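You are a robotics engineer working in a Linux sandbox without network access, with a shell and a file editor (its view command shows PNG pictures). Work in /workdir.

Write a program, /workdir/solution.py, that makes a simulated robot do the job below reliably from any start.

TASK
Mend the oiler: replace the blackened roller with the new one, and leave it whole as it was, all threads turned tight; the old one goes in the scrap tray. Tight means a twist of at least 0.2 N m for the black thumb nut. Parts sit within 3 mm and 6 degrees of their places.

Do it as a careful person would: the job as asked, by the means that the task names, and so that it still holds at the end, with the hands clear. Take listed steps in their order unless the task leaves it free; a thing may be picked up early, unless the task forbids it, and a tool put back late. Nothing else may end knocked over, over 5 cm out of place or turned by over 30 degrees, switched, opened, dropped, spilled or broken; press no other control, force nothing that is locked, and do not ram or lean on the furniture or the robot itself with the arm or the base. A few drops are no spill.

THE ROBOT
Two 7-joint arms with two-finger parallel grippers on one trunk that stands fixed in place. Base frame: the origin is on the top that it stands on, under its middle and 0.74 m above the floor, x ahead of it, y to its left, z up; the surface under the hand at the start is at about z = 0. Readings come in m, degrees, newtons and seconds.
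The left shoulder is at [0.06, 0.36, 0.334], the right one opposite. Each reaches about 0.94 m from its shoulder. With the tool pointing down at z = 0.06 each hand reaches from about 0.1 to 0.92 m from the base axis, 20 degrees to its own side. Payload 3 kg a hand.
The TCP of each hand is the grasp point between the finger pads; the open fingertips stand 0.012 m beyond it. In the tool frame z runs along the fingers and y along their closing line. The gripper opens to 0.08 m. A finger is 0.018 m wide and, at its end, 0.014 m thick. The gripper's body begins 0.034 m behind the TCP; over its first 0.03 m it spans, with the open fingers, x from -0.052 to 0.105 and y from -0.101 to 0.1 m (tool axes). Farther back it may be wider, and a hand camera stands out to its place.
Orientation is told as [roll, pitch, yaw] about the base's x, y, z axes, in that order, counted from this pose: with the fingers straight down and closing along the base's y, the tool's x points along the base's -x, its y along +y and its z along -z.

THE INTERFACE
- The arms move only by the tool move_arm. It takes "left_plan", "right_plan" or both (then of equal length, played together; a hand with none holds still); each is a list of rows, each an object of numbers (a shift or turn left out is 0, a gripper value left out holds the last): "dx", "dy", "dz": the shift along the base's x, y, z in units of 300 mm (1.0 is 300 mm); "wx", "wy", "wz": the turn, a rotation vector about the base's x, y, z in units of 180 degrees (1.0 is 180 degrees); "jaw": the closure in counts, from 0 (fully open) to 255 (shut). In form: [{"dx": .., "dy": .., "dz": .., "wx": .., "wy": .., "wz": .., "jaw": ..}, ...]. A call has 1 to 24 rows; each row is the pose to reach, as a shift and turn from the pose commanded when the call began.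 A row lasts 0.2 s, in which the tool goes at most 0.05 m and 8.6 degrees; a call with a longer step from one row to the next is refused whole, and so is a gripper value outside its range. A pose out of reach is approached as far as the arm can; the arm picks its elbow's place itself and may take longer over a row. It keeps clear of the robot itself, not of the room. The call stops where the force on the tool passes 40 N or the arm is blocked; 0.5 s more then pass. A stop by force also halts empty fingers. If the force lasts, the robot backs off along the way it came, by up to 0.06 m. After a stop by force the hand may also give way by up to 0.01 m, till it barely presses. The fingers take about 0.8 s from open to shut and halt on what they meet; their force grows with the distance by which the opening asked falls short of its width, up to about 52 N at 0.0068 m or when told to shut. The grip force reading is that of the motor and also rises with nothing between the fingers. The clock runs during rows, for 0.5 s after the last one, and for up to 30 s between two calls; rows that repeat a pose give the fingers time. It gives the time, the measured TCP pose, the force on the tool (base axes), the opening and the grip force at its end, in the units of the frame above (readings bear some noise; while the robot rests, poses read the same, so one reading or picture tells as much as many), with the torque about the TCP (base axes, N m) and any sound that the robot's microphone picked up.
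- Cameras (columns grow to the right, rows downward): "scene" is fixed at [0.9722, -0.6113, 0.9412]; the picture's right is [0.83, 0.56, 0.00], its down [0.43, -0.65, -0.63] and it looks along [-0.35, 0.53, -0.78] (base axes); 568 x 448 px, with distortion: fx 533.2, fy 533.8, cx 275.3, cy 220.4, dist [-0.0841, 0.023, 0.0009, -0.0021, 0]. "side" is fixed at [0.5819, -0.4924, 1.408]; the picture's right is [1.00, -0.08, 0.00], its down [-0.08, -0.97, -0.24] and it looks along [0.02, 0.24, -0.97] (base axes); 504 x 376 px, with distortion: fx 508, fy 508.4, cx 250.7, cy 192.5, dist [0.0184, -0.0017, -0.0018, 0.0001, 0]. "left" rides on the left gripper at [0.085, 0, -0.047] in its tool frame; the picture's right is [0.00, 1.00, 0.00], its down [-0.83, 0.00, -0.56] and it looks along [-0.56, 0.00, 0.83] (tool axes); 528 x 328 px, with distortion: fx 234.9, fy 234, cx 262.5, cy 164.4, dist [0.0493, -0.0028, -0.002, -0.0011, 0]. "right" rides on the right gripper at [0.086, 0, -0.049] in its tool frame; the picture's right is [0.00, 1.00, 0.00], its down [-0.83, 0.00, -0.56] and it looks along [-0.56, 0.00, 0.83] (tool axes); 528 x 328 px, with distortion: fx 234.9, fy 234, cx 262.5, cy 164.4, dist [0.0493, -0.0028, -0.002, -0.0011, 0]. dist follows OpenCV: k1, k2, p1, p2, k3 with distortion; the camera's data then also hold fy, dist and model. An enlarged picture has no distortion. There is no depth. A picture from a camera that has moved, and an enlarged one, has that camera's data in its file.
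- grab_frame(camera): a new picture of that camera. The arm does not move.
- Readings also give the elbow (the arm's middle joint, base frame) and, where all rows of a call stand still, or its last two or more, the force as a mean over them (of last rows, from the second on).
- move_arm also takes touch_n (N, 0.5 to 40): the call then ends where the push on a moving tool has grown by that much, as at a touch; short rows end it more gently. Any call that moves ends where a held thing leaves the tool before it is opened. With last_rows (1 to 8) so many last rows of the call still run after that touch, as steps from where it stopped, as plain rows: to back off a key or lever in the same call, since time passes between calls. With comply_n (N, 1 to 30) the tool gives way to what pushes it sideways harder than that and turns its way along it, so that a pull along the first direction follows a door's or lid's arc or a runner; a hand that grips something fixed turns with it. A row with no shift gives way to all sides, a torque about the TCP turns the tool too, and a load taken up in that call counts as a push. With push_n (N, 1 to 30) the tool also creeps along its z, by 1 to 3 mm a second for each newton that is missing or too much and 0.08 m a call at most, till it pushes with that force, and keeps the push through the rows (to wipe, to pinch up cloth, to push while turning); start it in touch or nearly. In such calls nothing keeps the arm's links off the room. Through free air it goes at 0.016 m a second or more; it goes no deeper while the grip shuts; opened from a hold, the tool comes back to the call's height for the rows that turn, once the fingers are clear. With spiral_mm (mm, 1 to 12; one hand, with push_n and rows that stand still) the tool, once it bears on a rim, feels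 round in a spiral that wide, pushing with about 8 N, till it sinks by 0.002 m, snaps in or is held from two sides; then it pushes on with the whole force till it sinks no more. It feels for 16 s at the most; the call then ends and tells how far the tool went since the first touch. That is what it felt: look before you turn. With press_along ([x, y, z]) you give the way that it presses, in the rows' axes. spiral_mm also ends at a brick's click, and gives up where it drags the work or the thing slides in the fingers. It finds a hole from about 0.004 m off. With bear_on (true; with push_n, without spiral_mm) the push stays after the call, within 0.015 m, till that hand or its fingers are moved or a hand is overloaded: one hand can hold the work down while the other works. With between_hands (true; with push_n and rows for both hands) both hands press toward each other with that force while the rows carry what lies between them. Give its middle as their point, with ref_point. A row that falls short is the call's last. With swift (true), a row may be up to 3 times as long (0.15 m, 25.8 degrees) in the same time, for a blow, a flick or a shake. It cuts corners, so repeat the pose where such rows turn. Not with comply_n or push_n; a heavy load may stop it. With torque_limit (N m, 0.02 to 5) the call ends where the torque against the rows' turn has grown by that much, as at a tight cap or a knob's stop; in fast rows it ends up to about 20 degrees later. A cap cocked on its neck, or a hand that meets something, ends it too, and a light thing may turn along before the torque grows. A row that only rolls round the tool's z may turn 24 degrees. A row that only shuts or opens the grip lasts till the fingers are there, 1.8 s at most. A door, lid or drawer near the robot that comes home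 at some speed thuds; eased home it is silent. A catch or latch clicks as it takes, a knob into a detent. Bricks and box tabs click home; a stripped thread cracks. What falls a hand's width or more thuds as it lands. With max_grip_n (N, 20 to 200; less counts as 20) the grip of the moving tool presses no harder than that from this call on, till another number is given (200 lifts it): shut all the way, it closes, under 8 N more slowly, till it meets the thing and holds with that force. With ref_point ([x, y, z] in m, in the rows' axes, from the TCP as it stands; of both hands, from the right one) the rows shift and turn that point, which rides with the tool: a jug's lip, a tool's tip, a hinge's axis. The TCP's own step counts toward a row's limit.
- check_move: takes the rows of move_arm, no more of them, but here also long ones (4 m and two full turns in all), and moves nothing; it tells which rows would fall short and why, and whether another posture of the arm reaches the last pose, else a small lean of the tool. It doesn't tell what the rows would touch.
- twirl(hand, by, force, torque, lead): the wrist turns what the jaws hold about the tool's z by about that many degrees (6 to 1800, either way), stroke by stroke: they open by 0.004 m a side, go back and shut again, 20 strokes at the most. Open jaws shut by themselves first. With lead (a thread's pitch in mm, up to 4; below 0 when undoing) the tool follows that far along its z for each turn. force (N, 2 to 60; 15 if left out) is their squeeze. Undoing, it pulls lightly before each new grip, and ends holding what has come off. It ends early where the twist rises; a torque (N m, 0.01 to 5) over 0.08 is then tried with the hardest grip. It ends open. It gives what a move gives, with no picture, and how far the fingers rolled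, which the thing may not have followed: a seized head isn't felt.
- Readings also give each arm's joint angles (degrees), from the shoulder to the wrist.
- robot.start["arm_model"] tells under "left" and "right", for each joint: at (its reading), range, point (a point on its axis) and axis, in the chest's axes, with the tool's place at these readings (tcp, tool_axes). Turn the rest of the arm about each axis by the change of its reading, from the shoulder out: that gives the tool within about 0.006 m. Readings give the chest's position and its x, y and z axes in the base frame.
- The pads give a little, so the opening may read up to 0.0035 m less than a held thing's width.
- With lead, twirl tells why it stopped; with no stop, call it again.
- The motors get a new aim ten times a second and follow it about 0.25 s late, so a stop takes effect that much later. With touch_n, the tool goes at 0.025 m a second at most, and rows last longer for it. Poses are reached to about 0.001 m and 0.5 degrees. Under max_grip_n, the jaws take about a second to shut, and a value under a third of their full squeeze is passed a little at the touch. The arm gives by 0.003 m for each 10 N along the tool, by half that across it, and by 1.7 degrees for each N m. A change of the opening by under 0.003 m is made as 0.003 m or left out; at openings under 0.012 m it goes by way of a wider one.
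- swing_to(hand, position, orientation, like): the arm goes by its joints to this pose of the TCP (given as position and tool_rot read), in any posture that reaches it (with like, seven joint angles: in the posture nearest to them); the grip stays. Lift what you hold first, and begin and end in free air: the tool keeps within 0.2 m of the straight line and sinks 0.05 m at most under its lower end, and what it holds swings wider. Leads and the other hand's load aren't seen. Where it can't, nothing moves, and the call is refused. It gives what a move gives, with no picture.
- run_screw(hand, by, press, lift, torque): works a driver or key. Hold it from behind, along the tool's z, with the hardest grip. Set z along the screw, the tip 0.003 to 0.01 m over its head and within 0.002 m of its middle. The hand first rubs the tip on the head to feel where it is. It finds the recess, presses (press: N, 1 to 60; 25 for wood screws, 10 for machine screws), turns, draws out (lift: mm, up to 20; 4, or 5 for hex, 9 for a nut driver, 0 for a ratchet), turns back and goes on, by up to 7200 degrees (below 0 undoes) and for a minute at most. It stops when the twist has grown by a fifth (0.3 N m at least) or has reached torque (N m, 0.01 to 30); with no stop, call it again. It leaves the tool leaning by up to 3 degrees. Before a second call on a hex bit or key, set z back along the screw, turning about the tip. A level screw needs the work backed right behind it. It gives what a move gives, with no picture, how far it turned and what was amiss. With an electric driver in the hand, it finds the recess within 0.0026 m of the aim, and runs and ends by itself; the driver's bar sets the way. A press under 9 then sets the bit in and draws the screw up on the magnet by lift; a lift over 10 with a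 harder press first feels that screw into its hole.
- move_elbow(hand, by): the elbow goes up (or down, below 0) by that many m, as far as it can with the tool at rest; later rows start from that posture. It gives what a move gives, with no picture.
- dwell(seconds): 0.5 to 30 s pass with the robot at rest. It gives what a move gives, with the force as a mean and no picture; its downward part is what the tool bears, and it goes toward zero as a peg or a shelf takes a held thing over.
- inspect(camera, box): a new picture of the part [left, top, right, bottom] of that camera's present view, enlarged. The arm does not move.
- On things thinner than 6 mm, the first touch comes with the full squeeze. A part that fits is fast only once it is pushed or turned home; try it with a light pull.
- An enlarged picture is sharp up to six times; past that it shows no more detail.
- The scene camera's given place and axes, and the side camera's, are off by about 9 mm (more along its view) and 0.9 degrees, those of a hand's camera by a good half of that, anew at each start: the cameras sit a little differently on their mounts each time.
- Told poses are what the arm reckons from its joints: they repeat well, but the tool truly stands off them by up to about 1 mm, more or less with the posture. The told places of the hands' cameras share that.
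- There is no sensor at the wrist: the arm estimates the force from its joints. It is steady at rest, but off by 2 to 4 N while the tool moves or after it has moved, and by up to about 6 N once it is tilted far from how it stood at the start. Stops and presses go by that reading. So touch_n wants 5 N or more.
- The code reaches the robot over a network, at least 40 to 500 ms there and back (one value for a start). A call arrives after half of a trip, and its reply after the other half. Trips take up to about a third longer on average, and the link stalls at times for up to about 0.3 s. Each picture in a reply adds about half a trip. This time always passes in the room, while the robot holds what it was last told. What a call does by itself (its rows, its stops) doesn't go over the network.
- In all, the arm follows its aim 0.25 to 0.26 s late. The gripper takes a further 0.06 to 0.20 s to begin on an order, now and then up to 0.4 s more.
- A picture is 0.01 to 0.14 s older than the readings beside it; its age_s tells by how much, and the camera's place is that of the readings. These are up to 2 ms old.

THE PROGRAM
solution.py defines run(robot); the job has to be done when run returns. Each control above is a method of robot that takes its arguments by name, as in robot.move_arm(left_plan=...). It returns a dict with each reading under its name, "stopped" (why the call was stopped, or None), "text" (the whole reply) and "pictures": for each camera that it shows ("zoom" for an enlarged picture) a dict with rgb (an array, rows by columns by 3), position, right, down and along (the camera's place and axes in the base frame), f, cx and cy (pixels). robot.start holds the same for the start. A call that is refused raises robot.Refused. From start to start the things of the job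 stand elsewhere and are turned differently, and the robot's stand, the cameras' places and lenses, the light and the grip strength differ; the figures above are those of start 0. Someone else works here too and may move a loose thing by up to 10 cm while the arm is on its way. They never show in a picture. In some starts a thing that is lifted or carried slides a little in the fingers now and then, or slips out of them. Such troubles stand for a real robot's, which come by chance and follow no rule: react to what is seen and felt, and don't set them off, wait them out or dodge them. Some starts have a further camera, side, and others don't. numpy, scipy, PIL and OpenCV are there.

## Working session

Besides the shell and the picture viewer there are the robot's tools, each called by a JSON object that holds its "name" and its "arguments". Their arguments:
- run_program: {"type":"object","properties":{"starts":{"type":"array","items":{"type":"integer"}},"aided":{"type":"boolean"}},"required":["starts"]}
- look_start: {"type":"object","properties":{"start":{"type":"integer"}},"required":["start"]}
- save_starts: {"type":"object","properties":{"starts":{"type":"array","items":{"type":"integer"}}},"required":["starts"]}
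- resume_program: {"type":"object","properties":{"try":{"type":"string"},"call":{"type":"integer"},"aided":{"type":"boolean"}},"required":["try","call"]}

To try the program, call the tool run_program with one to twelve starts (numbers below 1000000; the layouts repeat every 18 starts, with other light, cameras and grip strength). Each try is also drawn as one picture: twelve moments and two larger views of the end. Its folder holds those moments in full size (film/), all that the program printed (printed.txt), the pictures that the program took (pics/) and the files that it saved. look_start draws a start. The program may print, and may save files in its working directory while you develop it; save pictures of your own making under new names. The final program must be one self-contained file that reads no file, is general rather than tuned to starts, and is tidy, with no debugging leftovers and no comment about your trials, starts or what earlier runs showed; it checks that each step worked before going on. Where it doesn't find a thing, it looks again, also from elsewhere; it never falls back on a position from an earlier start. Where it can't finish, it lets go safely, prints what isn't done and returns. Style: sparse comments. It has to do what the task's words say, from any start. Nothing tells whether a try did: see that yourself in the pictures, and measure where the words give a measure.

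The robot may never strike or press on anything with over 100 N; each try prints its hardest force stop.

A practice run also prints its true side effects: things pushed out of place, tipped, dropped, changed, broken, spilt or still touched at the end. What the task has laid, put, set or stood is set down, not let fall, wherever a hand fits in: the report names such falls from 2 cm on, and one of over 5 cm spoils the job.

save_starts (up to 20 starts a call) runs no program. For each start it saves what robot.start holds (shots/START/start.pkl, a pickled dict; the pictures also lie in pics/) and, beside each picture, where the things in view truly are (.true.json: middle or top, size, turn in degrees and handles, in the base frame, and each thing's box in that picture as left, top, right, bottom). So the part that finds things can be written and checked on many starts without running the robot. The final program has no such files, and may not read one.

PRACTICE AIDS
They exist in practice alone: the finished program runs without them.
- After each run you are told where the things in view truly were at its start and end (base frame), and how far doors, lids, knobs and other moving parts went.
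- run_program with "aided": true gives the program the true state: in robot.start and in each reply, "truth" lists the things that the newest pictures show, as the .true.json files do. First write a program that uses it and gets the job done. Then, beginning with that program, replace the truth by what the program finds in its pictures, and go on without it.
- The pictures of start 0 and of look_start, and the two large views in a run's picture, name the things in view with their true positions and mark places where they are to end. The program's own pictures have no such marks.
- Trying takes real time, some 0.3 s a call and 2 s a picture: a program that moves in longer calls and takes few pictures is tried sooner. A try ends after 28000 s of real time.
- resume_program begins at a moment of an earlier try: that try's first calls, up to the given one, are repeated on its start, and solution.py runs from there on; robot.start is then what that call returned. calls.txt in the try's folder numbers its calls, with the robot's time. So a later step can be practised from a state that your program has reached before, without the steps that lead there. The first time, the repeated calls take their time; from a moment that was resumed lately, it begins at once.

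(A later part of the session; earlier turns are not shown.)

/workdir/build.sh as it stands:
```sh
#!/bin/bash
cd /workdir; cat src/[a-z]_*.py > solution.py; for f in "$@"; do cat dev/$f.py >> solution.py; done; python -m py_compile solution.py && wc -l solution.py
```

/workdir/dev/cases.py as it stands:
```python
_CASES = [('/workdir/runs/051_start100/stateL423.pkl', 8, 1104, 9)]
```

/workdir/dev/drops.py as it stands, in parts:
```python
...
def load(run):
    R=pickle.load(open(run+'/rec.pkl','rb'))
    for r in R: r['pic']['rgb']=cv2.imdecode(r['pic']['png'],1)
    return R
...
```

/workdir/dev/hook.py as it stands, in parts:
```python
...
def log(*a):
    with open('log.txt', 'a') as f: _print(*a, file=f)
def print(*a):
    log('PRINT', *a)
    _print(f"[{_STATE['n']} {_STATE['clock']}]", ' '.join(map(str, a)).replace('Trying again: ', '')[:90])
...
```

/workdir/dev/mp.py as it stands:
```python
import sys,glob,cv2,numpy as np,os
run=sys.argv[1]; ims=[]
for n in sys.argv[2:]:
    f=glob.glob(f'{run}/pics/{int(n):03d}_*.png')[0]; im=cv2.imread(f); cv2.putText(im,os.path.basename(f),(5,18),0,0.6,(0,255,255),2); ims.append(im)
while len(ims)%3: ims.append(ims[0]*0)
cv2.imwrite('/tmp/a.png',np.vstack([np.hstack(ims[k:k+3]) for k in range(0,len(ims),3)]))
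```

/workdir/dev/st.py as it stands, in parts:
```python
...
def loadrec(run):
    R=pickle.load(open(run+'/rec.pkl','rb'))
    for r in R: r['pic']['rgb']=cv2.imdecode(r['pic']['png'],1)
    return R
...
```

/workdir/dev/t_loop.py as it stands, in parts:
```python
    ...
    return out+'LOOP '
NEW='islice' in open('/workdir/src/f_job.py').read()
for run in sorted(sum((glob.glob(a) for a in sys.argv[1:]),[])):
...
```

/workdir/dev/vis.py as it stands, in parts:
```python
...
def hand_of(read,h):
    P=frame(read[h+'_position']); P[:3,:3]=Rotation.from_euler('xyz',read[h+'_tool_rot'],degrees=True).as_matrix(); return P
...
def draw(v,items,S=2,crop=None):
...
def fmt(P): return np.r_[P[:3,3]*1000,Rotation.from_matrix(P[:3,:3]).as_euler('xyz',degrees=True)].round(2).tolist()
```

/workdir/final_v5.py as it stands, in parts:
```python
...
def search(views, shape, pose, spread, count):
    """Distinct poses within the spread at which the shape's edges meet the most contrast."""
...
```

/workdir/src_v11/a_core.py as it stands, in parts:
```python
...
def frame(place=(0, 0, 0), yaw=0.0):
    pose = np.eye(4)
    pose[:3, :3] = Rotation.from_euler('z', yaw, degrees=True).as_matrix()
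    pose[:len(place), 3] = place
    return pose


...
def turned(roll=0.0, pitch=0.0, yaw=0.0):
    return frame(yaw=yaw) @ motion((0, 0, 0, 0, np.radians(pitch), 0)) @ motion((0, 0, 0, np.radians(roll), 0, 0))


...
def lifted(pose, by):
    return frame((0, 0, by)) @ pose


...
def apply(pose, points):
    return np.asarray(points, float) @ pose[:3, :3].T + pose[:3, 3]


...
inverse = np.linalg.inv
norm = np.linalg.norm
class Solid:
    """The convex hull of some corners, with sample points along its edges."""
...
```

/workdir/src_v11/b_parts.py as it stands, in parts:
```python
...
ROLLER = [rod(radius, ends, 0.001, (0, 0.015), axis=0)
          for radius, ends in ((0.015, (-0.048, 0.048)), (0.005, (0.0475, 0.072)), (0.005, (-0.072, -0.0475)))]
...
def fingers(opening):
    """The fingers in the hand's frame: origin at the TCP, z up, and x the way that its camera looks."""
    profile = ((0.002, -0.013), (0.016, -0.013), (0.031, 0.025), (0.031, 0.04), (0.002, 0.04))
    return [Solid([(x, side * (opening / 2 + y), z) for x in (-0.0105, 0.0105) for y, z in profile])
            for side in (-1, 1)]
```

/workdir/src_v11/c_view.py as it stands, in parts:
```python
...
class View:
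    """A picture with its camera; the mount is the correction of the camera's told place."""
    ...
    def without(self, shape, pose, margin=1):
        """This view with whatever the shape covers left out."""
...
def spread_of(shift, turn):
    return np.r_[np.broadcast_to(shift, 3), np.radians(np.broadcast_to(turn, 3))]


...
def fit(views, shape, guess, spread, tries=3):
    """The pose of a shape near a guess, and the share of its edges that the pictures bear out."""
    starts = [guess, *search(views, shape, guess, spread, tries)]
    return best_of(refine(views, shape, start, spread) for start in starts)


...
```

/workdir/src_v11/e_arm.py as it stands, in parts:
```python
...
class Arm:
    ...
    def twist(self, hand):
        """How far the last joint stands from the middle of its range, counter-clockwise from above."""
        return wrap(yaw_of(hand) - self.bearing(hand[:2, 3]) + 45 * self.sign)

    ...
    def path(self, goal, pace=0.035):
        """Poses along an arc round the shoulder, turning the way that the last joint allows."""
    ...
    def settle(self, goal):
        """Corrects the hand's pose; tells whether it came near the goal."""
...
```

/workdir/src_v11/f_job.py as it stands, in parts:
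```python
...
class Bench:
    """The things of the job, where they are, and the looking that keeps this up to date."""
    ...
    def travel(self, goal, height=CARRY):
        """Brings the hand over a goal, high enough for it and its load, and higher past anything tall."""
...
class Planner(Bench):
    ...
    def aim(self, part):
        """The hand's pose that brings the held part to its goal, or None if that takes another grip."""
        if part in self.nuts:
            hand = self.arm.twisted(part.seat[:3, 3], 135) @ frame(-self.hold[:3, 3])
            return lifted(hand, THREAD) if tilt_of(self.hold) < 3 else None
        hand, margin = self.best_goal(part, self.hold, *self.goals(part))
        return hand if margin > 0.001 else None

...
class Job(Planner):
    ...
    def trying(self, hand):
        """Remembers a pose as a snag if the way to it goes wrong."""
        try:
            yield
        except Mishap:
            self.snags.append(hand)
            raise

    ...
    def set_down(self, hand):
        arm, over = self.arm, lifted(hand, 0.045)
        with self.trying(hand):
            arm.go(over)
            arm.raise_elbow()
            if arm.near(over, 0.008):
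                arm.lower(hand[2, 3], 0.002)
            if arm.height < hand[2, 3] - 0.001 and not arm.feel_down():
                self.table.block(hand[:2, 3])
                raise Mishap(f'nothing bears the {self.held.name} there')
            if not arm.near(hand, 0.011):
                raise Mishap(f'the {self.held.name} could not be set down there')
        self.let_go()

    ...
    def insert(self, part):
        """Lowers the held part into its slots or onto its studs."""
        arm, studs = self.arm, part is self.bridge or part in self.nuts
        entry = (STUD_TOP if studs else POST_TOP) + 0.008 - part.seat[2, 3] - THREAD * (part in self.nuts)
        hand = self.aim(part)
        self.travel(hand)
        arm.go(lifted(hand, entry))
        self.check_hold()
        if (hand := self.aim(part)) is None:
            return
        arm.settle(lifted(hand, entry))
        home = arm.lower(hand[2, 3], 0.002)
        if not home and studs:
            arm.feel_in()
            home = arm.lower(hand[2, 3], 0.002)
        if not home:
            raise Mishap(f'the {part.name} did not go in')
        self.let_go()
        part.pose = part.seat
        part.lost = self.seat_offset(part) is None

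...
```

View /tmp/a.png

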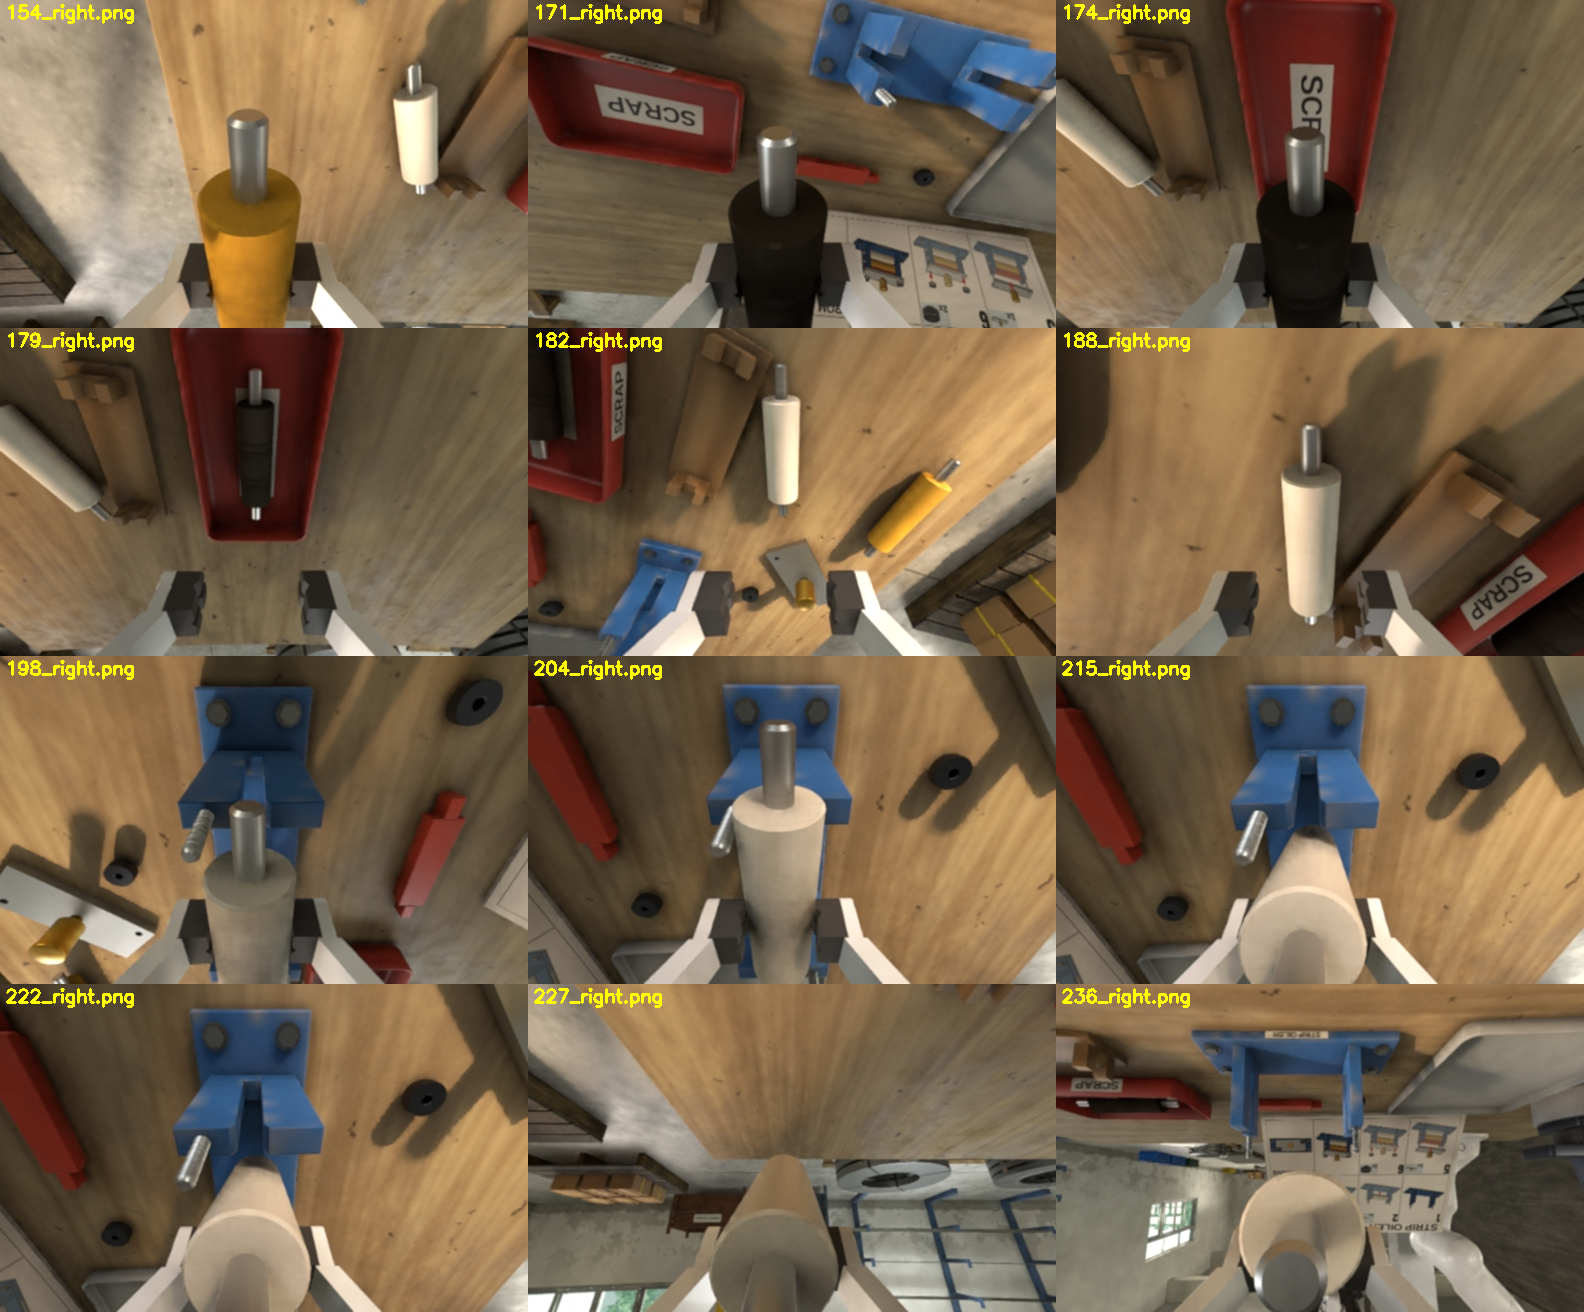

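```bash
cd /workdir && ls runs/054_start369/pics/*.png | sed 's/.*\///; s/_.*//' | tr '\n' ' '; echo; grep -h "HOLD" runs/0[3-5]*/log.txt | awk '{k=$2" "$3; n[k]++; if ($0 ~ /SAME/) s[k]++} END {for (k in n) print k, n[k], s[k]+0}' | sort | head -20; python3 - <<'E'
import glob,json,numpy as np
# look for half turns of the hand camera between two successive pictures taken low over the same place
for d in sorted(glob.glob('runs/0[45]*_start*')):
    prev=None
    for f in sorted(glob.glob(d+'/pics/*.json')):
        if 'true' in f or '/000_' in f: continue
        j=json.load(open(f)); p=np.array(j['position']); a=np.array(j['along']); tcp=p+0.1*a
        if prev is not None and np.linalg.norm(tcp[:2]-prev[0][:2])<0.05 and p[2]<0.18 and prev[2]<0.18 and a[:2]@prev[1][:2]<-0.2: print(f,tcp.round(3))
        prev=(tcp,a,p[2])
E
```

```text
000 000 000 000 006 009 011 014 016 019 021 024 026 065 108 125 140 156 171 173 180 182 186 194 201 205 214 221 227 229 233 242 249 251 255 264 269 271 276 285 290 292 297 304 312 315 366 368 372 379 389 391 440 
blackened roller 64 0
bridge [-0.0, 1 0
bridge [-0.1, 5 0
bridge [-0.2, 6 0
bridge [-0.3, 3 0
bridge [-0.4, 5 0
bridge [-0.5, 1 0
bridge [-0.7, 3 0
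bridge [-0.8, 1 0
bridge [-0.9, 1 0
bridge [-1.5, 1 0
bridge [-1.7, 1 0
bridge [-1.9, 1 0
bridge [0.0, 2 0
bridge [0.1, 8 0
bridge [0.2, 4 0
bridge [0.3, 6 0
bridge [0.4, 6 0
bridge [0.5, 4 0
bridge [0.6, 2 0
```

```bash
cd /workdir && grep -h "HOLD" runs/0[3-5]*/log.txt | wc -l; grep "HOLD.*SAME" runs/0[3-5]*/log.txt | cut -c1-160 | head -20; cat runs/054_start371/pics/204_right.json | head -c 600; python3 dev/mp.py runs/054_start369 186 194 201 205 214 221
```

```text
508
runs/034_start129/log.txt:   HOLD wick bar SAME err [1.0, 1.1, -2.1] 6.0 true [0.569, 0.325, 0.193] 90
{"position": [0.551, -0.1465, 0.1761], "right": [-0.0101, -0.9999, 0.0051], "down": [-0.8718, 0.0113, 0.4897], "along": [-0.4897, 0.0006, -0.8719], "f": 234.9, "cx": 262.5, "cy": 164.4, "fy": 234.0, "dist": [0.0493, -0.0028, -0.002, -0.0011, 0], "model": "radial", "age_s": 0.022}
```

View /tmp/a.png

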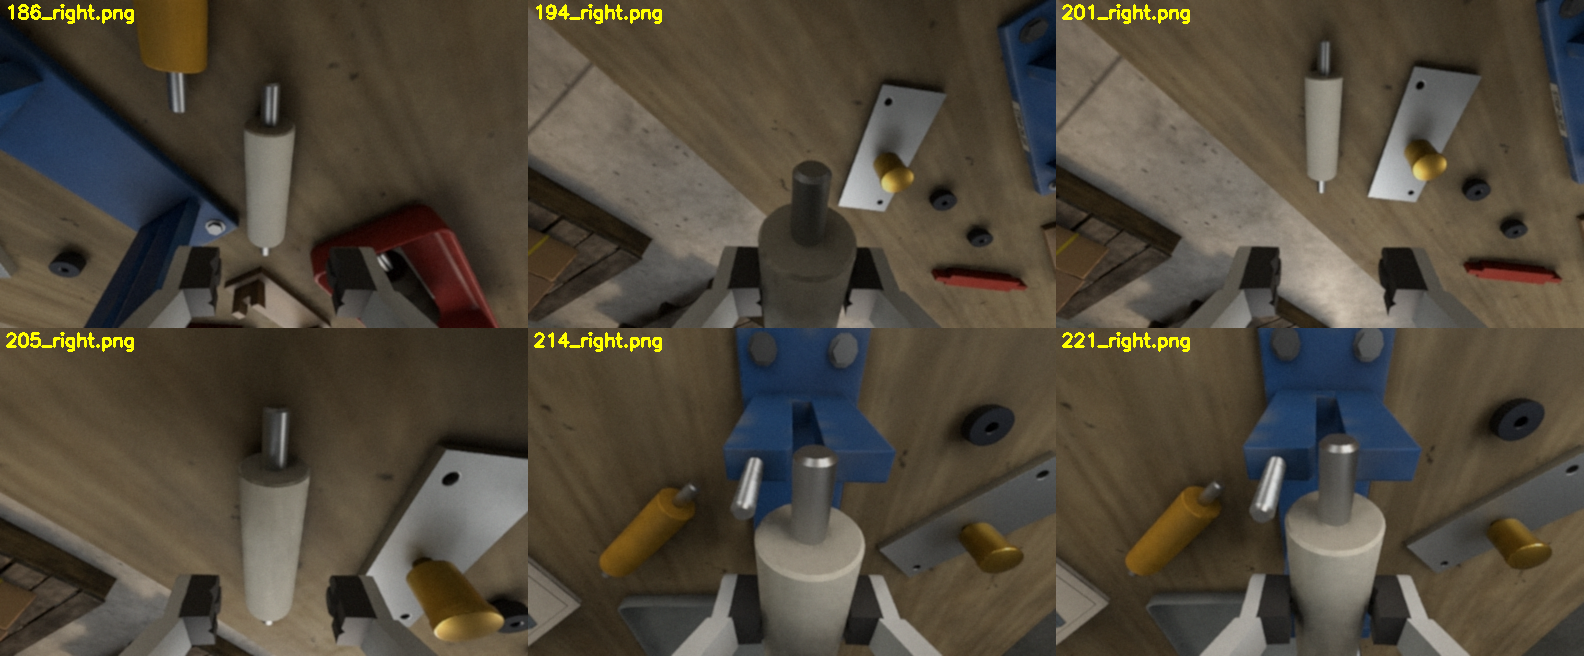

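```bash
cd /workdir && sed -n 38,48p runs/054_start367/calls.txt | tr '\n' ';'; echo; sed -n 160,170p runs/054_start371/calls.txt | tr '\n' ';'; echo; cat > solution.py <<'E'
def run(robot):
    s = robot.start
    print({k: s[k] for k in s if k.startswith('right_') or k in ('clock', 'stopped')})
    print(s['text'][:300])
E
python3 dev/mp.py runs/054_start367 064 066 069 071 075 077
```

```text
38 105.7 s move_arm;39 109.5 s move_arm;40 113.6 s move_arm;41 117.2 s move_arm;42 118.5 s move_arm;43 120.1 s move_arm;44 123.5 s move_arm;45 124.9 s move_arm;46 126.6 s move_arm;47 128.2 s move_arm;48 128.5 s grab_frame;
160 371.0 s move_arm;161 373.9 s move_arm;162 375.2 s move_arm;163 375.4 s grab_frame;164 378.5 s move_arm;165 379.7 s move_arm;166 380.7 s move_arm;167 384.8 s move_arm;168 386.1 s move_arm;169 386.3 s grab_frame;170 389.3 s move_arm;
```

View /tmp/a.png

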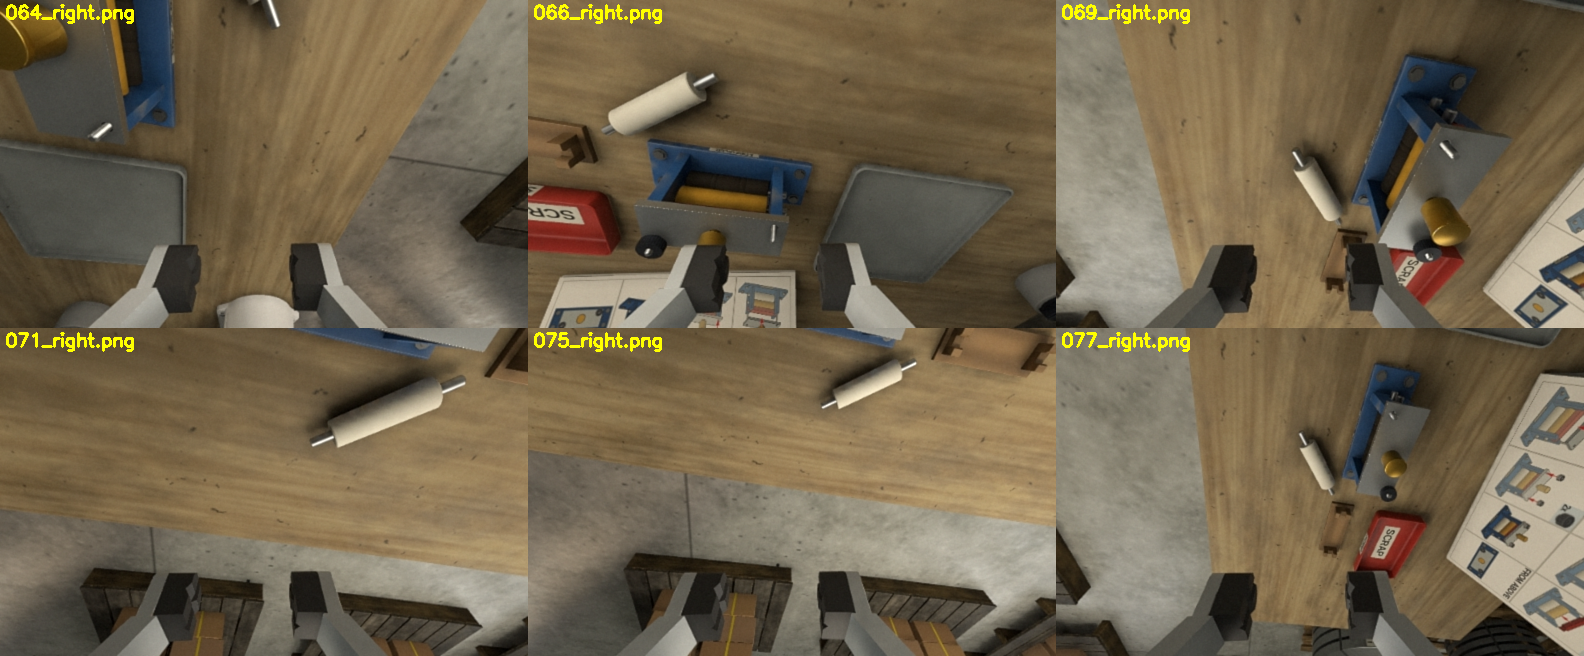

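{"name": "resume_program", "arguments": {"try": "054_start371", "call": 164}}

```text
start 371: the program ran to its end; ended at 379 s after 0 calls; force stops 0; side effects: wj oiler new is still touched; picture: runs/056_start371/film.png
truly, at the start (base frame, m): new roller middle [0.727, -0.219, 0.015], turned 24.0 degrees; yellow upper roller middle [0.45, -0.145, 0.06], turned 0.0 degrees; oiler bridge middle [0.45, -0.145, 0.115], turned 0.0 degrees; black thumb nut middle [0.393, -0.163, 0.107], turned 0.0 degrees; black thumb nut middle [0.507, -0.127, 0.107], turned 0.0 degrees; blackened roller middle [0.45, -0.145, 0.03], turned 0.0 degrees; scrap tray top [0.715, -0.03, 0.004], turned 0.0 degrees; scrap tray middle [0.715, -0.03, 0.015], turned 0.0 degrees; oiler leaflet middle [0.333, 0.175, 0.133], turned 2.0 degrees; wooden roller rest middle [0.722, -0.153, 0.016], turned -3.0 degrees
truly, at the end (base frame, m): new roller middle [0.452, -0.145, 0.115], turned 10.0 degrees; yellow upper roller middle [0.713, -0.37, 0.015], turned 180.0 degrees; red wick bar middle [0.487, 0.005, 0.008], turned 0.0 degrees; oiler bridge middle [0.555, -0.324, 0.023], turned 45.0 degrees; black thumb nut middle [0.495, -0.265, 0.007], turned -178.0 degrees; black thumb nut middle [0.36, -0.01, 0.007], turned -134.0 degrees; blackened roller middle [0.715, -0.031, 0.019], turned 0.0 degrees; scrap tray top [0.715, -0.03, 0.004], turned 0.0 degrees; wooden roller rest middle [0.722, -0.153, 0.016], turned -3.0 degrees; grey parts tray middle [0.185, -0.075, 0.008], turned 0.0 degrees; scrap tray middle [0.715, -0.03, 0.015], turned 0.0 degrees; oiler leaflet middle [0.333, 0.175, 0.133], turned 2.0 degrees
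{'stopped': 'stopped in row 11 (right hand): the arm was blocked; the commanded pose is now the measured one', 'clock': 378.5, 'right_position': [0.4491, -0.1459, 0.1176], 'right_tool_rot': [-0.7, 3.8, 46.4], 'right_ft_force': [-0.8, 1.9, -0.5], 'right_ft_torque': [-0.05, -0.22, -4.06], 'right_opening': 0.0486, 'right_finger_force': 48.8, 'right_joint angles': [7.5, 8.2, 20.7, 145.8, -9.3, 30.3, -10.1], 'right_elbow': [0.1769, -0.3151, 0.6359]}
clock: 378.5
left_position: [0.3801, 0.4997, 0.4497]
left_tool_rot: [0.0, 0.0, 0.0]
left_ft_force: [-0.4, -2.9, -1.0]
left_ft_torque: [0.32, 0.48, -0.03]
left_opening: 0.0801
left_finger_force: 0.0
left_joint angles: [1.3, -40.7, -18.3, 136.6, -11.9, 82.9, -11.3]
left_elbow: [-0.0861, 0.389, 0.6249]
```

```bash
cd /workdir && cp final_v5.py solution.py && cat > dev/t_roll.py <<'E'
import glob,re,numpy as np
num=r'\[([-\d.]+), ([-\d.]+), ([-\d.]+)\]'
rows=[]
for f in sorted(glob.glob('runs/0*/log.txt')):
    L=open(f).read().split('\n'); step=''
    for i,l in enumerate(L):
        if l.startswith('STEP'): step=l
        if l.startswith('PRINT') and 'slipped' in l and 'nut' in step:
            inj=any(x.startswith('DROPPED') for x in L[i-5:i])
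            mv=[x for x in L[max(0,i-12):i] if re.match(r'\d+ [\d.]+ ',x)]
            if inj: 
                k=max(j for j in range(i) if L[j].startswith('DROPPED')); mv=[x for x in L[k-8:k+2] if re.match(r'\d+ [\d.]+ ',x)]
            if len(mv)<2: continue
            a,b=[np.array(re.search(num,x).groups(),float) for x in mv[-2:]]
            end=None
            for x in L[i:i+400]:
                if x.startswith('STEP') or x.startswith('PRINT') and x is not l: break
                m=re.search(r'IDENT \w+ thumb nut ([\d.]+) .* true '+num+r' (\d+)',x)
                if m and float(m[1])>0.62: end=np.array(m.groups()[1:4],float); break
            if end is None: print(f,'not found',inj,mv[-1].split()[2],a,b); continue
            d=b-a; r=end[:2]-b[:2]; ang=np.degrees(np.arccos(d[:2]@r/(np.linalg.norm(d[:2])*np.linalg.norm(r)+1e-12)))
            rows.append((inj,np.linalg.norm(d[:2])>0.005,np.linalg.norm(r),ang,b[2],end[2],f[5:-8],mv[-1].split()[2].split('>')[0]))
for r in sorted(rows): print('inj' if r[0] else 'nat','level' if r[1] else 'up/dn',f'{r[2]:.3f}',f'{r[3]:4.0f}' if r[1] else '   -',f'z {r[4]:.3f}->{r[5]:.3f}',*r[6:])
E
python3 dev/t_roll.py | cut -c1-110
```

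```text
runs/016_start60/log.txt not found True take_off>park>travel>go [ 0.5563 -0.1268  0.1648] [ 0.5689 -0.1825  0.
runs/016_start61/log.txt not found False take_off>park>set_down>go [ 0.5247 -0.309   0.1642] [ 0.525  -0.3091 
runs/024_start83/log.txt not found False take_off>park>travel>go [ 0.3928 -0.1637  0.1653] [ 0.4724 -0.2332  0
runs/051_start340/log.txt not found True take_off>park>travel>go [ 0.4431 -0.1629  0.1654] [ 0.4776 -0.2567  0
nat up/dn 0.000    - z 0.164->0.113 016_start62 take_off
nat up/dn 0.000    - z 0.042->0.007 047_start307 take_off
nat up/dn 0.001    - z 0.059->0.007 041_start220 take_off
nat up/dn 0.001    - z 0.165->0.119 041_start232 take_off
nat up/dn 0.001    - z 0.058->0.007 020_start65 take_off
nat up/dn 0.001    - z 0.166->0.113 020_start72 take_off
nat up/dn 0.001    - z 0.166->0.113 034_start138 take_off
nat up/dn 0.004    - z 0.165->0.013 025_start78 take_off
nat up/dn 0.005    - z 0.092->0.007 021_start77 take_off
nat up/dn 0.007    - z 0.121->0.007 024_start86 fasten
nat up/dn 0.007    - z 0.083->0.007 024_start86 fasten
nat up/dn 0.016    - z 0.141->0.007 016_start56 fasten
nat up/dn 0.018    - z 0.140->0.007 051_start340 take_off
nat up/dn 0.019    - z 0.082->0.007 024_start83 take_off
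nat up/dn 0.021    - z 0.098->0.007 041_start232 fasten
nat up/dn 0.022    - z 0.166->0.107 041_start217 take_off
nat up/dn 0.024    - z 0.020->0.012 016_start61 take_off
nat up/dn 0.031    - z 0.073->0.007 025_start78 take_off
nat up/dn 0.034    - z 0.092->0.007 028_start109 fasten
nat up/dn 0.034    - z 0.165->0.007 041_start217 fasten
nat up/dn 0.036    - z 0.154->0.007 025_start78 take_off
nat up/dn 0.037    - z 0.121->0.007 024_start86 fasten
nat up/dn 0.039    - z 0.041->0.007 028_start109 fasten
nat up/dn 0.052    - z 0.149->0.007 035_start133 fasten
nat up/dn 0.091    - z 0.165->0.007 015_start24 fasten
nat level 0.025  174 z 0.165->0.007 028_start112 fasten
nat level 0.026   95 z 0.165->0.007 024_start83 take_off
nat level 0.031   50 z 0.165->0.007 018_start100 take_off
nat level 0.111  124 z 0.165->0.007 020_start71 take_off
nat level 0.121  158 z 0.166->0.007 020_start68 fasten
nat level 0.155  129 z 0.165->0.013 041_start232 fasten
inj up/dn 0.000    - z 0.165->0.113 016_start58 take_off
inj up/dn 0.001    - z 0.166->0.113 051_start109 take_off
inj up/dn 0.001    - z 0.108->0.007 016_start57 fasten
inj up/dn 0.001    - z 0.165->0.007 016_start63 fasten
inj up/dn 0.003    - z 0.165->0.007 016_start63 fasten
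inj up/dn 0.022    - z 0.127->0.007 016_start61 take_off
inj up/dn 0.034    - z 0.165->0.107 051_start80 take_off
inj up/dn 0.074    - z 0.165->0.007 051_start109 fasten
inj up/dn 0.294    - z 0.165->0.012 016_start56 fasten
inj level 0.011   95 z 0.165->0.007 016_start60 take_off
inj level 0.013  179 z 0.165->0.007 051_start109 fasten
inj level 0.015  146 z 0.165->0.013 051_start100 take_off
inj level 0.034  138 z 0.165->0.007 051_start100 take_off
inj level 0.049  180 z 0.166->0.113 016_start61 take_off
inj level 0.055  179 z 0.165->0.107 016_start58 take_off
inj level 0.071  178 z 0.165->0.107 051_start345 take_off
inj level 0.078  140 z 0.165->0.007 016_start62 take_off
inj level 0.100  176 z 0.165->0.107 016_start56 take_off
inj level 0.115  178 z 0.164->0.107 016_start59 take_off
inj level 0.119  171 z 0.165->0.007 016_start57 take_off
```

```bash
cd /workdir && python3 - <<'E'
p='src/f_job.py'; s=open(p).read()
s=s.replace("""        if (hand := self.aim(part)) is None:
            return
        arm.settle(lifted(hand, entry))
""","""        if (hand := self.aim(part)) is None:
            return
        if abs(arm.twist(hand) - arm.twist(arm.pose)) > 15:     # the studs leave no room for turning this low
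            self.travel(hand)
        arm.settle(lifted(hand, entry))
""")
s=s.replace("""        arm, over = self.arm, lifted(hand, 0.045)
        with self.trying(hand):
""","""        arm, over = self.arm, lifted(hand, 0.045)
        self.travel(hand)
        with self.trying(hand):
""")
open(p,'w').write(s)
E
diff src/f_job.py src_v11/f_job.py
cat > dev/r371.py <<'E'
import sys,json; sys.path.insert(0,'/workdir/dev')
from st import *
R=loadrec('runs/055_start371'); r=[x for x in R if x['held']=='new roller'][0]
def campose(p):
    P=np.eye(4); P[:3,0],P[:3,1],P[:3,2],P[:3,3]=p['right'],p['down'],p['along'],p['position']; return P
T=inverse(campose(r['pic']))@hand_of(r['read'],'right'); hold0=r['hold']; print(fmt(hold0)); ims=[]
for n in (198,204,215,222,227,236):
    pic=json.load(open(f'runs/054_start371/pics/{n}_right.json')); pic['rgb']=cv2.imread(f'runs/054_start371/pics/{n}_right.png')[...,::-1].copy()
    hand=campose(pic)@T; v=View(pic,r['mount'],r['wood']).without(fingers(0.029),hand)
    shape=[Solid(apply(hold0,s.corners)) for s in ROLLER]
    res=[(p,)+fit([v],shape,hand@turned(pitch=p),spread_of((0.007,0.001,0.007),(0,6,1)),5) for p in range(-110,111,10)]
    print(n,' '.join(f'{p}:{q:.2f}' for p,_,q in res)); p,P,q=max(res,key=lambda x:x[2]); print('   ',fmt(inverse(hand)@P))
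    ims.append(draw(v,[(shape,P)],1)[...,::-1])
cv2.imwrite('/tmp/a.png',np.vstack([np.hstack(ims[:3]),np.hstack(ims[3:])]))
E
python3 dev/r371.py
```

```text
518d517
<         self.travel(hand)
568,569d566
<         if abs(arm.twist(hand) - arm.twist(arm.pose)) > 15:     # the studs leave no room for turning this low
<             self.travel(hand)
[-32.75, 0.03, -23.22, -0.1, 0.2, -179.84]
198 -110:0.25 -100:0.29 -90:0.30 -80:0.31 -70:0.28 -60:0.26 -50:0.24 -40:0.26 -30:0.37 -20:0.49 -10:0.52 0:0.53 10:0.36 20:0.22 30:0.27 40:0.27 50:0.33 60:0.41 70:0.56 80:0.58 90:0.60 100:0.57 110:0.58
    [-16.64, 0.35, 10.04, -10.54, 86.51, -10.56]
204 -110:0.28 -100:0.29 -90:0.25 -80:0.26 -70:0.29 -60:0.28 -50:0.31 -40:0.30 -30:0.42 -20:0.43 -10:0.54 0:0.52 10:0.52 20:0.38 30:0.20 40:0.22 50:0.18 60:0.15 70:0.27 80:0.29 90:0.18 100:0.18 110:0.21
    [0.15, 0.95, -3.36, -0.02, -4.24, 0.28]
215 -110:0.24 -100:0.39 -90:0.35 -80:0.23 -70:0.25 -60:0.25 -50:0.19 -40:0.28 -30:0.33 -20:0.37 -10:0.46 0:0.46 10:0.28 20:0.18 30:0.19 40:0.28 50:0.66 60:0.84 70:0.83 80:0.84 90:0.49 100:0.42 110:0.36
    [-5.9, 0.19, -9.62, 1.51, 63.89, 1.48]
222 -110:0.35 -100:0.42 -90:0.40 -80:0.26 -70:0.21 -60:0.21 -50:0.19 -40:0.20 -30:0.34 -20:0.37 -10:0.46 0:0.47 10:0.35 20:0.18 30:0.14 40:0.55 50:0.63 60:0.82 70:0.82 80:0.62 90:0.46 100:0.47 110:0.42
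    [-6.55, 0.16, -8.56, 1.47, 62.64, 1.58]
227 -110:0.26 -100:0.34 -90:0.29 -80:0.16 -70:0.15 -60:0.14 -50:0.14 -40:0.15 -30:0.15 -20:0.12 -10:0.12 0:0.10 10:0.10 20:0.13 30:0.27 40:0.44 50:0.67 60:0.67 70:0.66 80:0.61 90:0.31 100:0.31 110:0.30
    [-0.38, 0.08, -20.05, 0.39, 61.34, 0.43]
236 -110:0.18 -100:0.29 -90:0.31 -80:0.28 -70:0.28 -60:0.27 -50:0.28 -40:0.30 -30:0.35 -20:0.34 -10:0.37 0:0.37 10:0.29 20:0.30 30:0.30 40:0.36 50:0.38 60:0.40 70:0.50 80:0.45 90:0.45 100:0.43 110:0.54
    [-14.42, -2.12, 4.49, -179.05, 74.46, -178.96]
```

View /tmp/a.png

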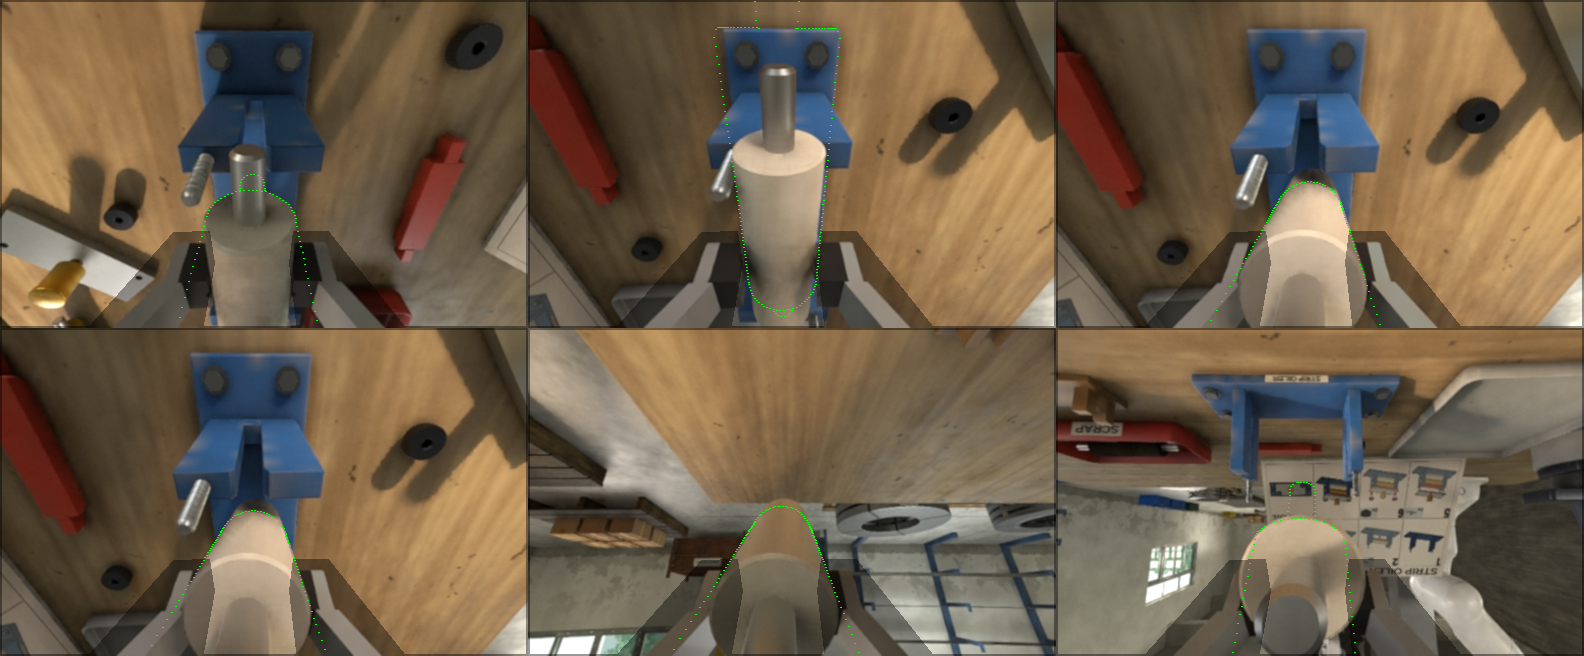

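```bash
cd /workdir && cat > dev/flip.py <<'E'
# ======== forces the aim to flip after the hold is measured
_ch = Bench.check_hold
def _ch2(s):
    _ch(s)
    if s.held is s.new: s.new.seat = s.new.seat @ frame(yaw=180)
    if s.held is s.old: s.tray.pose = s.tray.pose @ frame(yaw=180)
Bench.check_hold = _ch2
E
for s in 367 369 371; do n=$(grep "^STEP 5" runs/055_start$s/log.txt | awk '{print $NF}'); echo $s $n $(grep -E "^$n " runs/055_start$s/log.txt | cut -d' ' -f2); done
```

```text
367 117 309.8
369 124 297.8
371 128 302.6
```

```bash
cd /workdir && echo "_CASES = [('/workdir/runs/055_start367/state5.pkl', 5, 310, 6), ('/workdir/runs/055_start371/state5.pkl', 5, 303, 6)]" > dev/cases.py && ./build.sh hook flip rs cases
```

```text
1659 solution.py
```

{"name": "resume_program", "arguments": {"try": "055_start367", "call": 117, "aided": true}}

```text
start 367: the program ran to its end; ended at 535 s after 109 calls; force stops 0; side effects: none; picture: runs/057_start367/film.png
truly, at the start (base frame, m): new roller middle [0.677, -0.231, 0.015], turned -145.0 degrees; yellow upper roller middle [0.6, -0.145, 0.06], turned 0.0 degrees; red wick bar middle [0.6, -0.145, 0.082], turned 0.0 degrees; oiler bridge middle [0.6, -0.145, 0.115], turned 0.0 degrees; black thumb nut middle [0.543, -0.163, 0.107], turned 0.0 degrees; black thumb nut middle [0.657, -0.127, 0.107], turned 0.0 degrees; blackened roller middle [0.6, -0.145, 0.03], turned 0.0 degrees; scrap tray top [0.865, -0.03, 0.004], turned 0.0 degrees; oiler leaflet middle [0.662, 0.199, 0.133], turned 10.0 degrees
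truly, at the end (base frame, m): new roller middle [0.599, -0.145, 0.03], turned -180.0 degrees; yellow upper roller middle [0.292, 0.14, 0.015], turned 0.0 degrees; red wick bar middle [0.445, -0.35, 0.008], turned -45.0 degrees; oiler bridge middle [0.734, -0.325, 0.023], turned 45.0 degrees; black thumb nut middle [0.554, -0.31, 0.007], turned -39.0 degrees; black thumb nut middle [0.465, -0.28, 0.007], turned -39.0 degrees; blackened roller middle [0.854, -0.029, 0.019], turned 0.0 degrees; scrap tray top [0.865, -0.03, 0.004], turned 0.0 degrees; wooden roller rest middle [0.84, -0.16, 0.016], turned 0.0 degrees; oiler leaflet middle [0.662, 0.199, 0.133], turned 10.0 degrees; scrap tray middle [0.865, -0.03, 0.015], turned 0.0 degrees; grey parts tray middle [0.335, -0.075, 0.008], turned 0.0 degrees
[73 458.3] the new roller is no longer seen in its place
end 109 534.7
```

```bash
cd /workdir && d=$(ls -d runs/*_start367 | tail -1); echo $d; grep -E "scrap|insert|PRINT|HOLD" $d/log.txt | sed 's/ F \[.*\] Tz/ Tz/' | cut -c1-150
```

```text
runs/057_start367
   HOLD blackened roller [-0.4, -0.1, -0.5, 0.0, 0.8, 0.0] err [0.1, 0.5, -0.7] 0.1 true [0.606, -0.362, 0.162] 0
29 370.6 throw_out>scrap>travel>rise>go [0.628, -0.3413, 0.2199] [-0.2, 15.0, 45.0] Tz 0.04 op 0.0293 43.3 J [0, 17, 5, 112, -12, 64, -33] 
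30 373.6 throw_out>scrap>travel>go [0.7323, -0.1044, 0.2197] [0.3, -0.1, 112.4] Tz 0.12 op 0.0293 42.9 J [5, 39, 21, 81, -14, 63, -84] 
31 LOOK throw_out>scrap>look
   FIND scrap tray [([865.0, -28.9, -0.3], 0.52)] err [-0.0, 1.1, -0.3] 0.1 true [0.865, -0.03, 0.015] 0
LOCATE scrap tray call 31
32 377.1 throw_out>scrap>locate>circle>travel>rise>go [0.7325, -0.1049, 0.3601] [0.3, -0.1, 112.3] Tz 0.01 op 0.0293 43.0 J [6, 34, 22, 68, -12, 81, -
33 380.5 throw_out>scrap>locate>circle>travel>go [0.7254, -0.0861, 0.3601] [-0.6, 0.0, -157.7] Tz 0.07 op 0.0293 43.0 J [-1, 37, 35, 68, -20, 81, -170
34 LOOK throw_out>scrap>locate>circle>look
35 384.3 throw_out>scrap>locate>circle>travel>go [0.7266, -0.0852, 0.3603] [0.1, -0.1, 113.0] Tz 0.0 op 0.0293 43.2 J [8, 34, 22, 67, -12, 80, -85] 
36 LOOK throw_out>scrap>locate>circle>look
37 388.1 throw_out>scrap>locate>circle>travel>go [0.7254, -0.0864, 0.3599] [0.1, 0.0, 22.3] Tz -0.05 op 0.0293 42.5 J [17, 33, 8, 68, -4, 80, 2] 
38 LOOK throw_out>scrap>locate>circle>look
39 391.9 throw_out>scrap>locate>circle>travel>go [0.7263, -0.0854, 0.36] [0.2, 0.0, -67.6] Tz 0.11 op 0.0293 43.1 J [26, 32, -5, 68, 2, 79, 89] 
40 LOOK throw_out>scrap>locate>circle>look
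   FIND scrap tray []
   FIND scrap tray [([864.2, -28.1, -1.9], 0.45)] err [-0.8, 1.9, -1.9] 0.1 true [0.865, -0.03, 0.015] 0
   FIND scrap tray []
   FIND scrap tray [([863.9, -29.5, -0.8], 0.7)] err [-1.1, 0.5, -0.8] 0.3 true [0.865, -0.03, 0.015] 0
41 397.2 throw_out>scrap>travel>go [0.7689, -0.0614, 0.2704] [-0.3, 6.5, 44.1] Tz 0.06 op 0.0293 43.1 J [22, 65, 7, 24, -9, 97, -20]  right hand out o
42 400.6 throw_out>scrap>travel>go [0.8044, -0.04, 0.1985] [-4.2, 10.8, 136.6] Tz 0.32 op 0.0293 43.8 J [23, 55, 3, 56, -13, 62, -107] 
43 LOOK throw_out>scrap>check_hold>look
   HOLD blackened roller [0.5, 0.3, -0.3, -0.0, -0.1, 0.3] err [0.1, -0.4, 0.4] 0.1 true [0.826, -0.059, 0.193] 6
44 403.5 throw_out>scrap>set_down>travel>go [0.8252, -0.0299, 0.1646] [-0.4, 15.0, 179.8] Tz 0.22 op 0.0293 43.2 J [18, 60, 11, 54, -18, 54, -148] 
45 405.2 throw_out>scrap>set_down>go [0.8244, -0.0293, 0.0664] [-0.3, 15.0, 179.8] Tz 0.14 op 0.0293 43.0 J [19, 70, 10, 50, -20, 48, -147] 
46 408.9 throw_out>scrap>set_down>lower [0.8245, -0.029, 0.0217] [-0.4, 15.0, 179.8] Tz 0.19 op 0.0293 42.9 J [20, 77, 10, 44, -20, 47, -147] 
47 410.1 throw_out>scrap>set_down>let_go>grip [0.8245, -0.0287, 0.0204] [-0.4, 15.1, 179.8] Tz 0.24 op 0.0393 0.0 J [20, 77, 10, 44, -20, 46, -147] 
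48 412.8 throw_out>scrap>set_down>let_go>rise>go [0.8245, -0.0293, 0.1649] [-0.4, 15.1, 179.8] Tz -0.07 op 0.0393 0.1 J [19, 60, 9, 54, -17, 53, -148]
49 LOOK throw_out>scrap>look
   FIT scrap blackened roller 0.86 delta [-0.5, 0.8, -0.9, 0.0, 0.0, -0.1] err [-0.8, 0.5, -1.2] 0.2 true [0.854, -0.029, 0.019] 0
   HOLD new roller [-0.0, 0.5, 1.1, -0.0, 0.3, -0.2] err [-0.5, 0.6, 0.5] -0.2 true [0.425, -0.252, 0.162] 0
PRINT Trying again: the new roller is no longer seen in its place
96 507.3 put_in>insert>travel>go [0.5558, -0.1667, 0.1648] [-0.2, -0.1, 33.2] Tz 0.05 op 0.0289 43.5 J [35, 12, -13, 131, 4, 37, -15] 
97 509.1 put_in>insert>travel>go [0.5887, -0.1453, 0.165] [0.1, -0.1, -0.1] Tz -0.05 op 0.0289 42.9 J [41, 18, -19, 123, 9, 40, 16] 
98 510.5 put_in>insert>go [0.5866, -0.1451, 0.1186] [-0.4, 0.2, -0.1] Tz -0.02 op 0.0289 42.9 J [40, 23, -17, 123, 11, 36, 15] 
99 LOOK put_in>insert>check_hold>look
   HOLD new roller [-0.7, -0.3, 0.6, -0.0, -0.0, -0.1] err [0.4, 0.5, 0.4] -0.1 true [0.598, -0.145, 0.115] 85
100 512.8 put_in>insert>travel>rise>go [0.5869, -0.1447, 0.1651] [-0.4, 0.2, -0.1] Tz 0.2 op 0.0289 43.2 J [40, 18, -18, 123, 8, 41, 17] 
101 517.9 put_in>insert>travel>go [0.6091, -0.1463, 0.1653] [-0.1, 0.4, 163.2] Tz 0.02 op 0.0289 43.2 J [16, 20, 6, 119, -3, 41, -140] 
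102 519.3 put_in>insert>travel>go [0.611, -0.1458, 0.1652] [-0.1, 0.5, 179.7] Tz -0.14 op 0.0289 42.6 J [13, 20, 8, 118, -4, 41, -155] 
103 520.8 put_in>insert>settle>go [0.61, -0.1456, 0.1177] [-0.3, 0.1, -179.9] Tz 0.16 op 0.0289 43.4 J [15, 25, 6, 119, -4, 36, -156] 
104 526.3 put_in>insert>lower [0.6112, -0.1453, 0.0339] [-0.3, 0.2, -179.8] Tz 0.05 op 0.0289 43.1 J [15, 36, 6, 117, -7, 28, -154] STOP stopped in ro
105 527.6 put_in>insert>let_go>grip [0.6111, -0.1453, 0.0338] [-0.3, 0.2, -179.9] Tz 0.05 op 0.039 0.0 J [15, 36, 6, 117, -7, 28, -154] 
106 530.0 put_in>insert>let_go>rise>go [0.6112, -0.1459, 0.1649] [-0.3, 0.2, -179.9] Tz 0.25 op 0.039 0.0 J [12, 20, 9, 118, -4, 42, -156] 
107 LOOK put_in>insert>seat_offset>look
```

```bash
cd /workdir && ./build.sh && awk 'length>125' solution.py | wc -l && cp -r src src_v12 && cp solution.py final_v6.py && diff final_v5.py final_v6.py; grep -cE "pickle|open\(|truth|_STATE" solution.py
```

```text
1540 solution.py
0
1359a1360
>         self.travel(hand)
1408a1410,1411
>         if abs(arm.twist(hand) - arm.twist(arm.pose)) > 15:     # the studs leave no room for turning this low
>             self.travel(hand)
0
```

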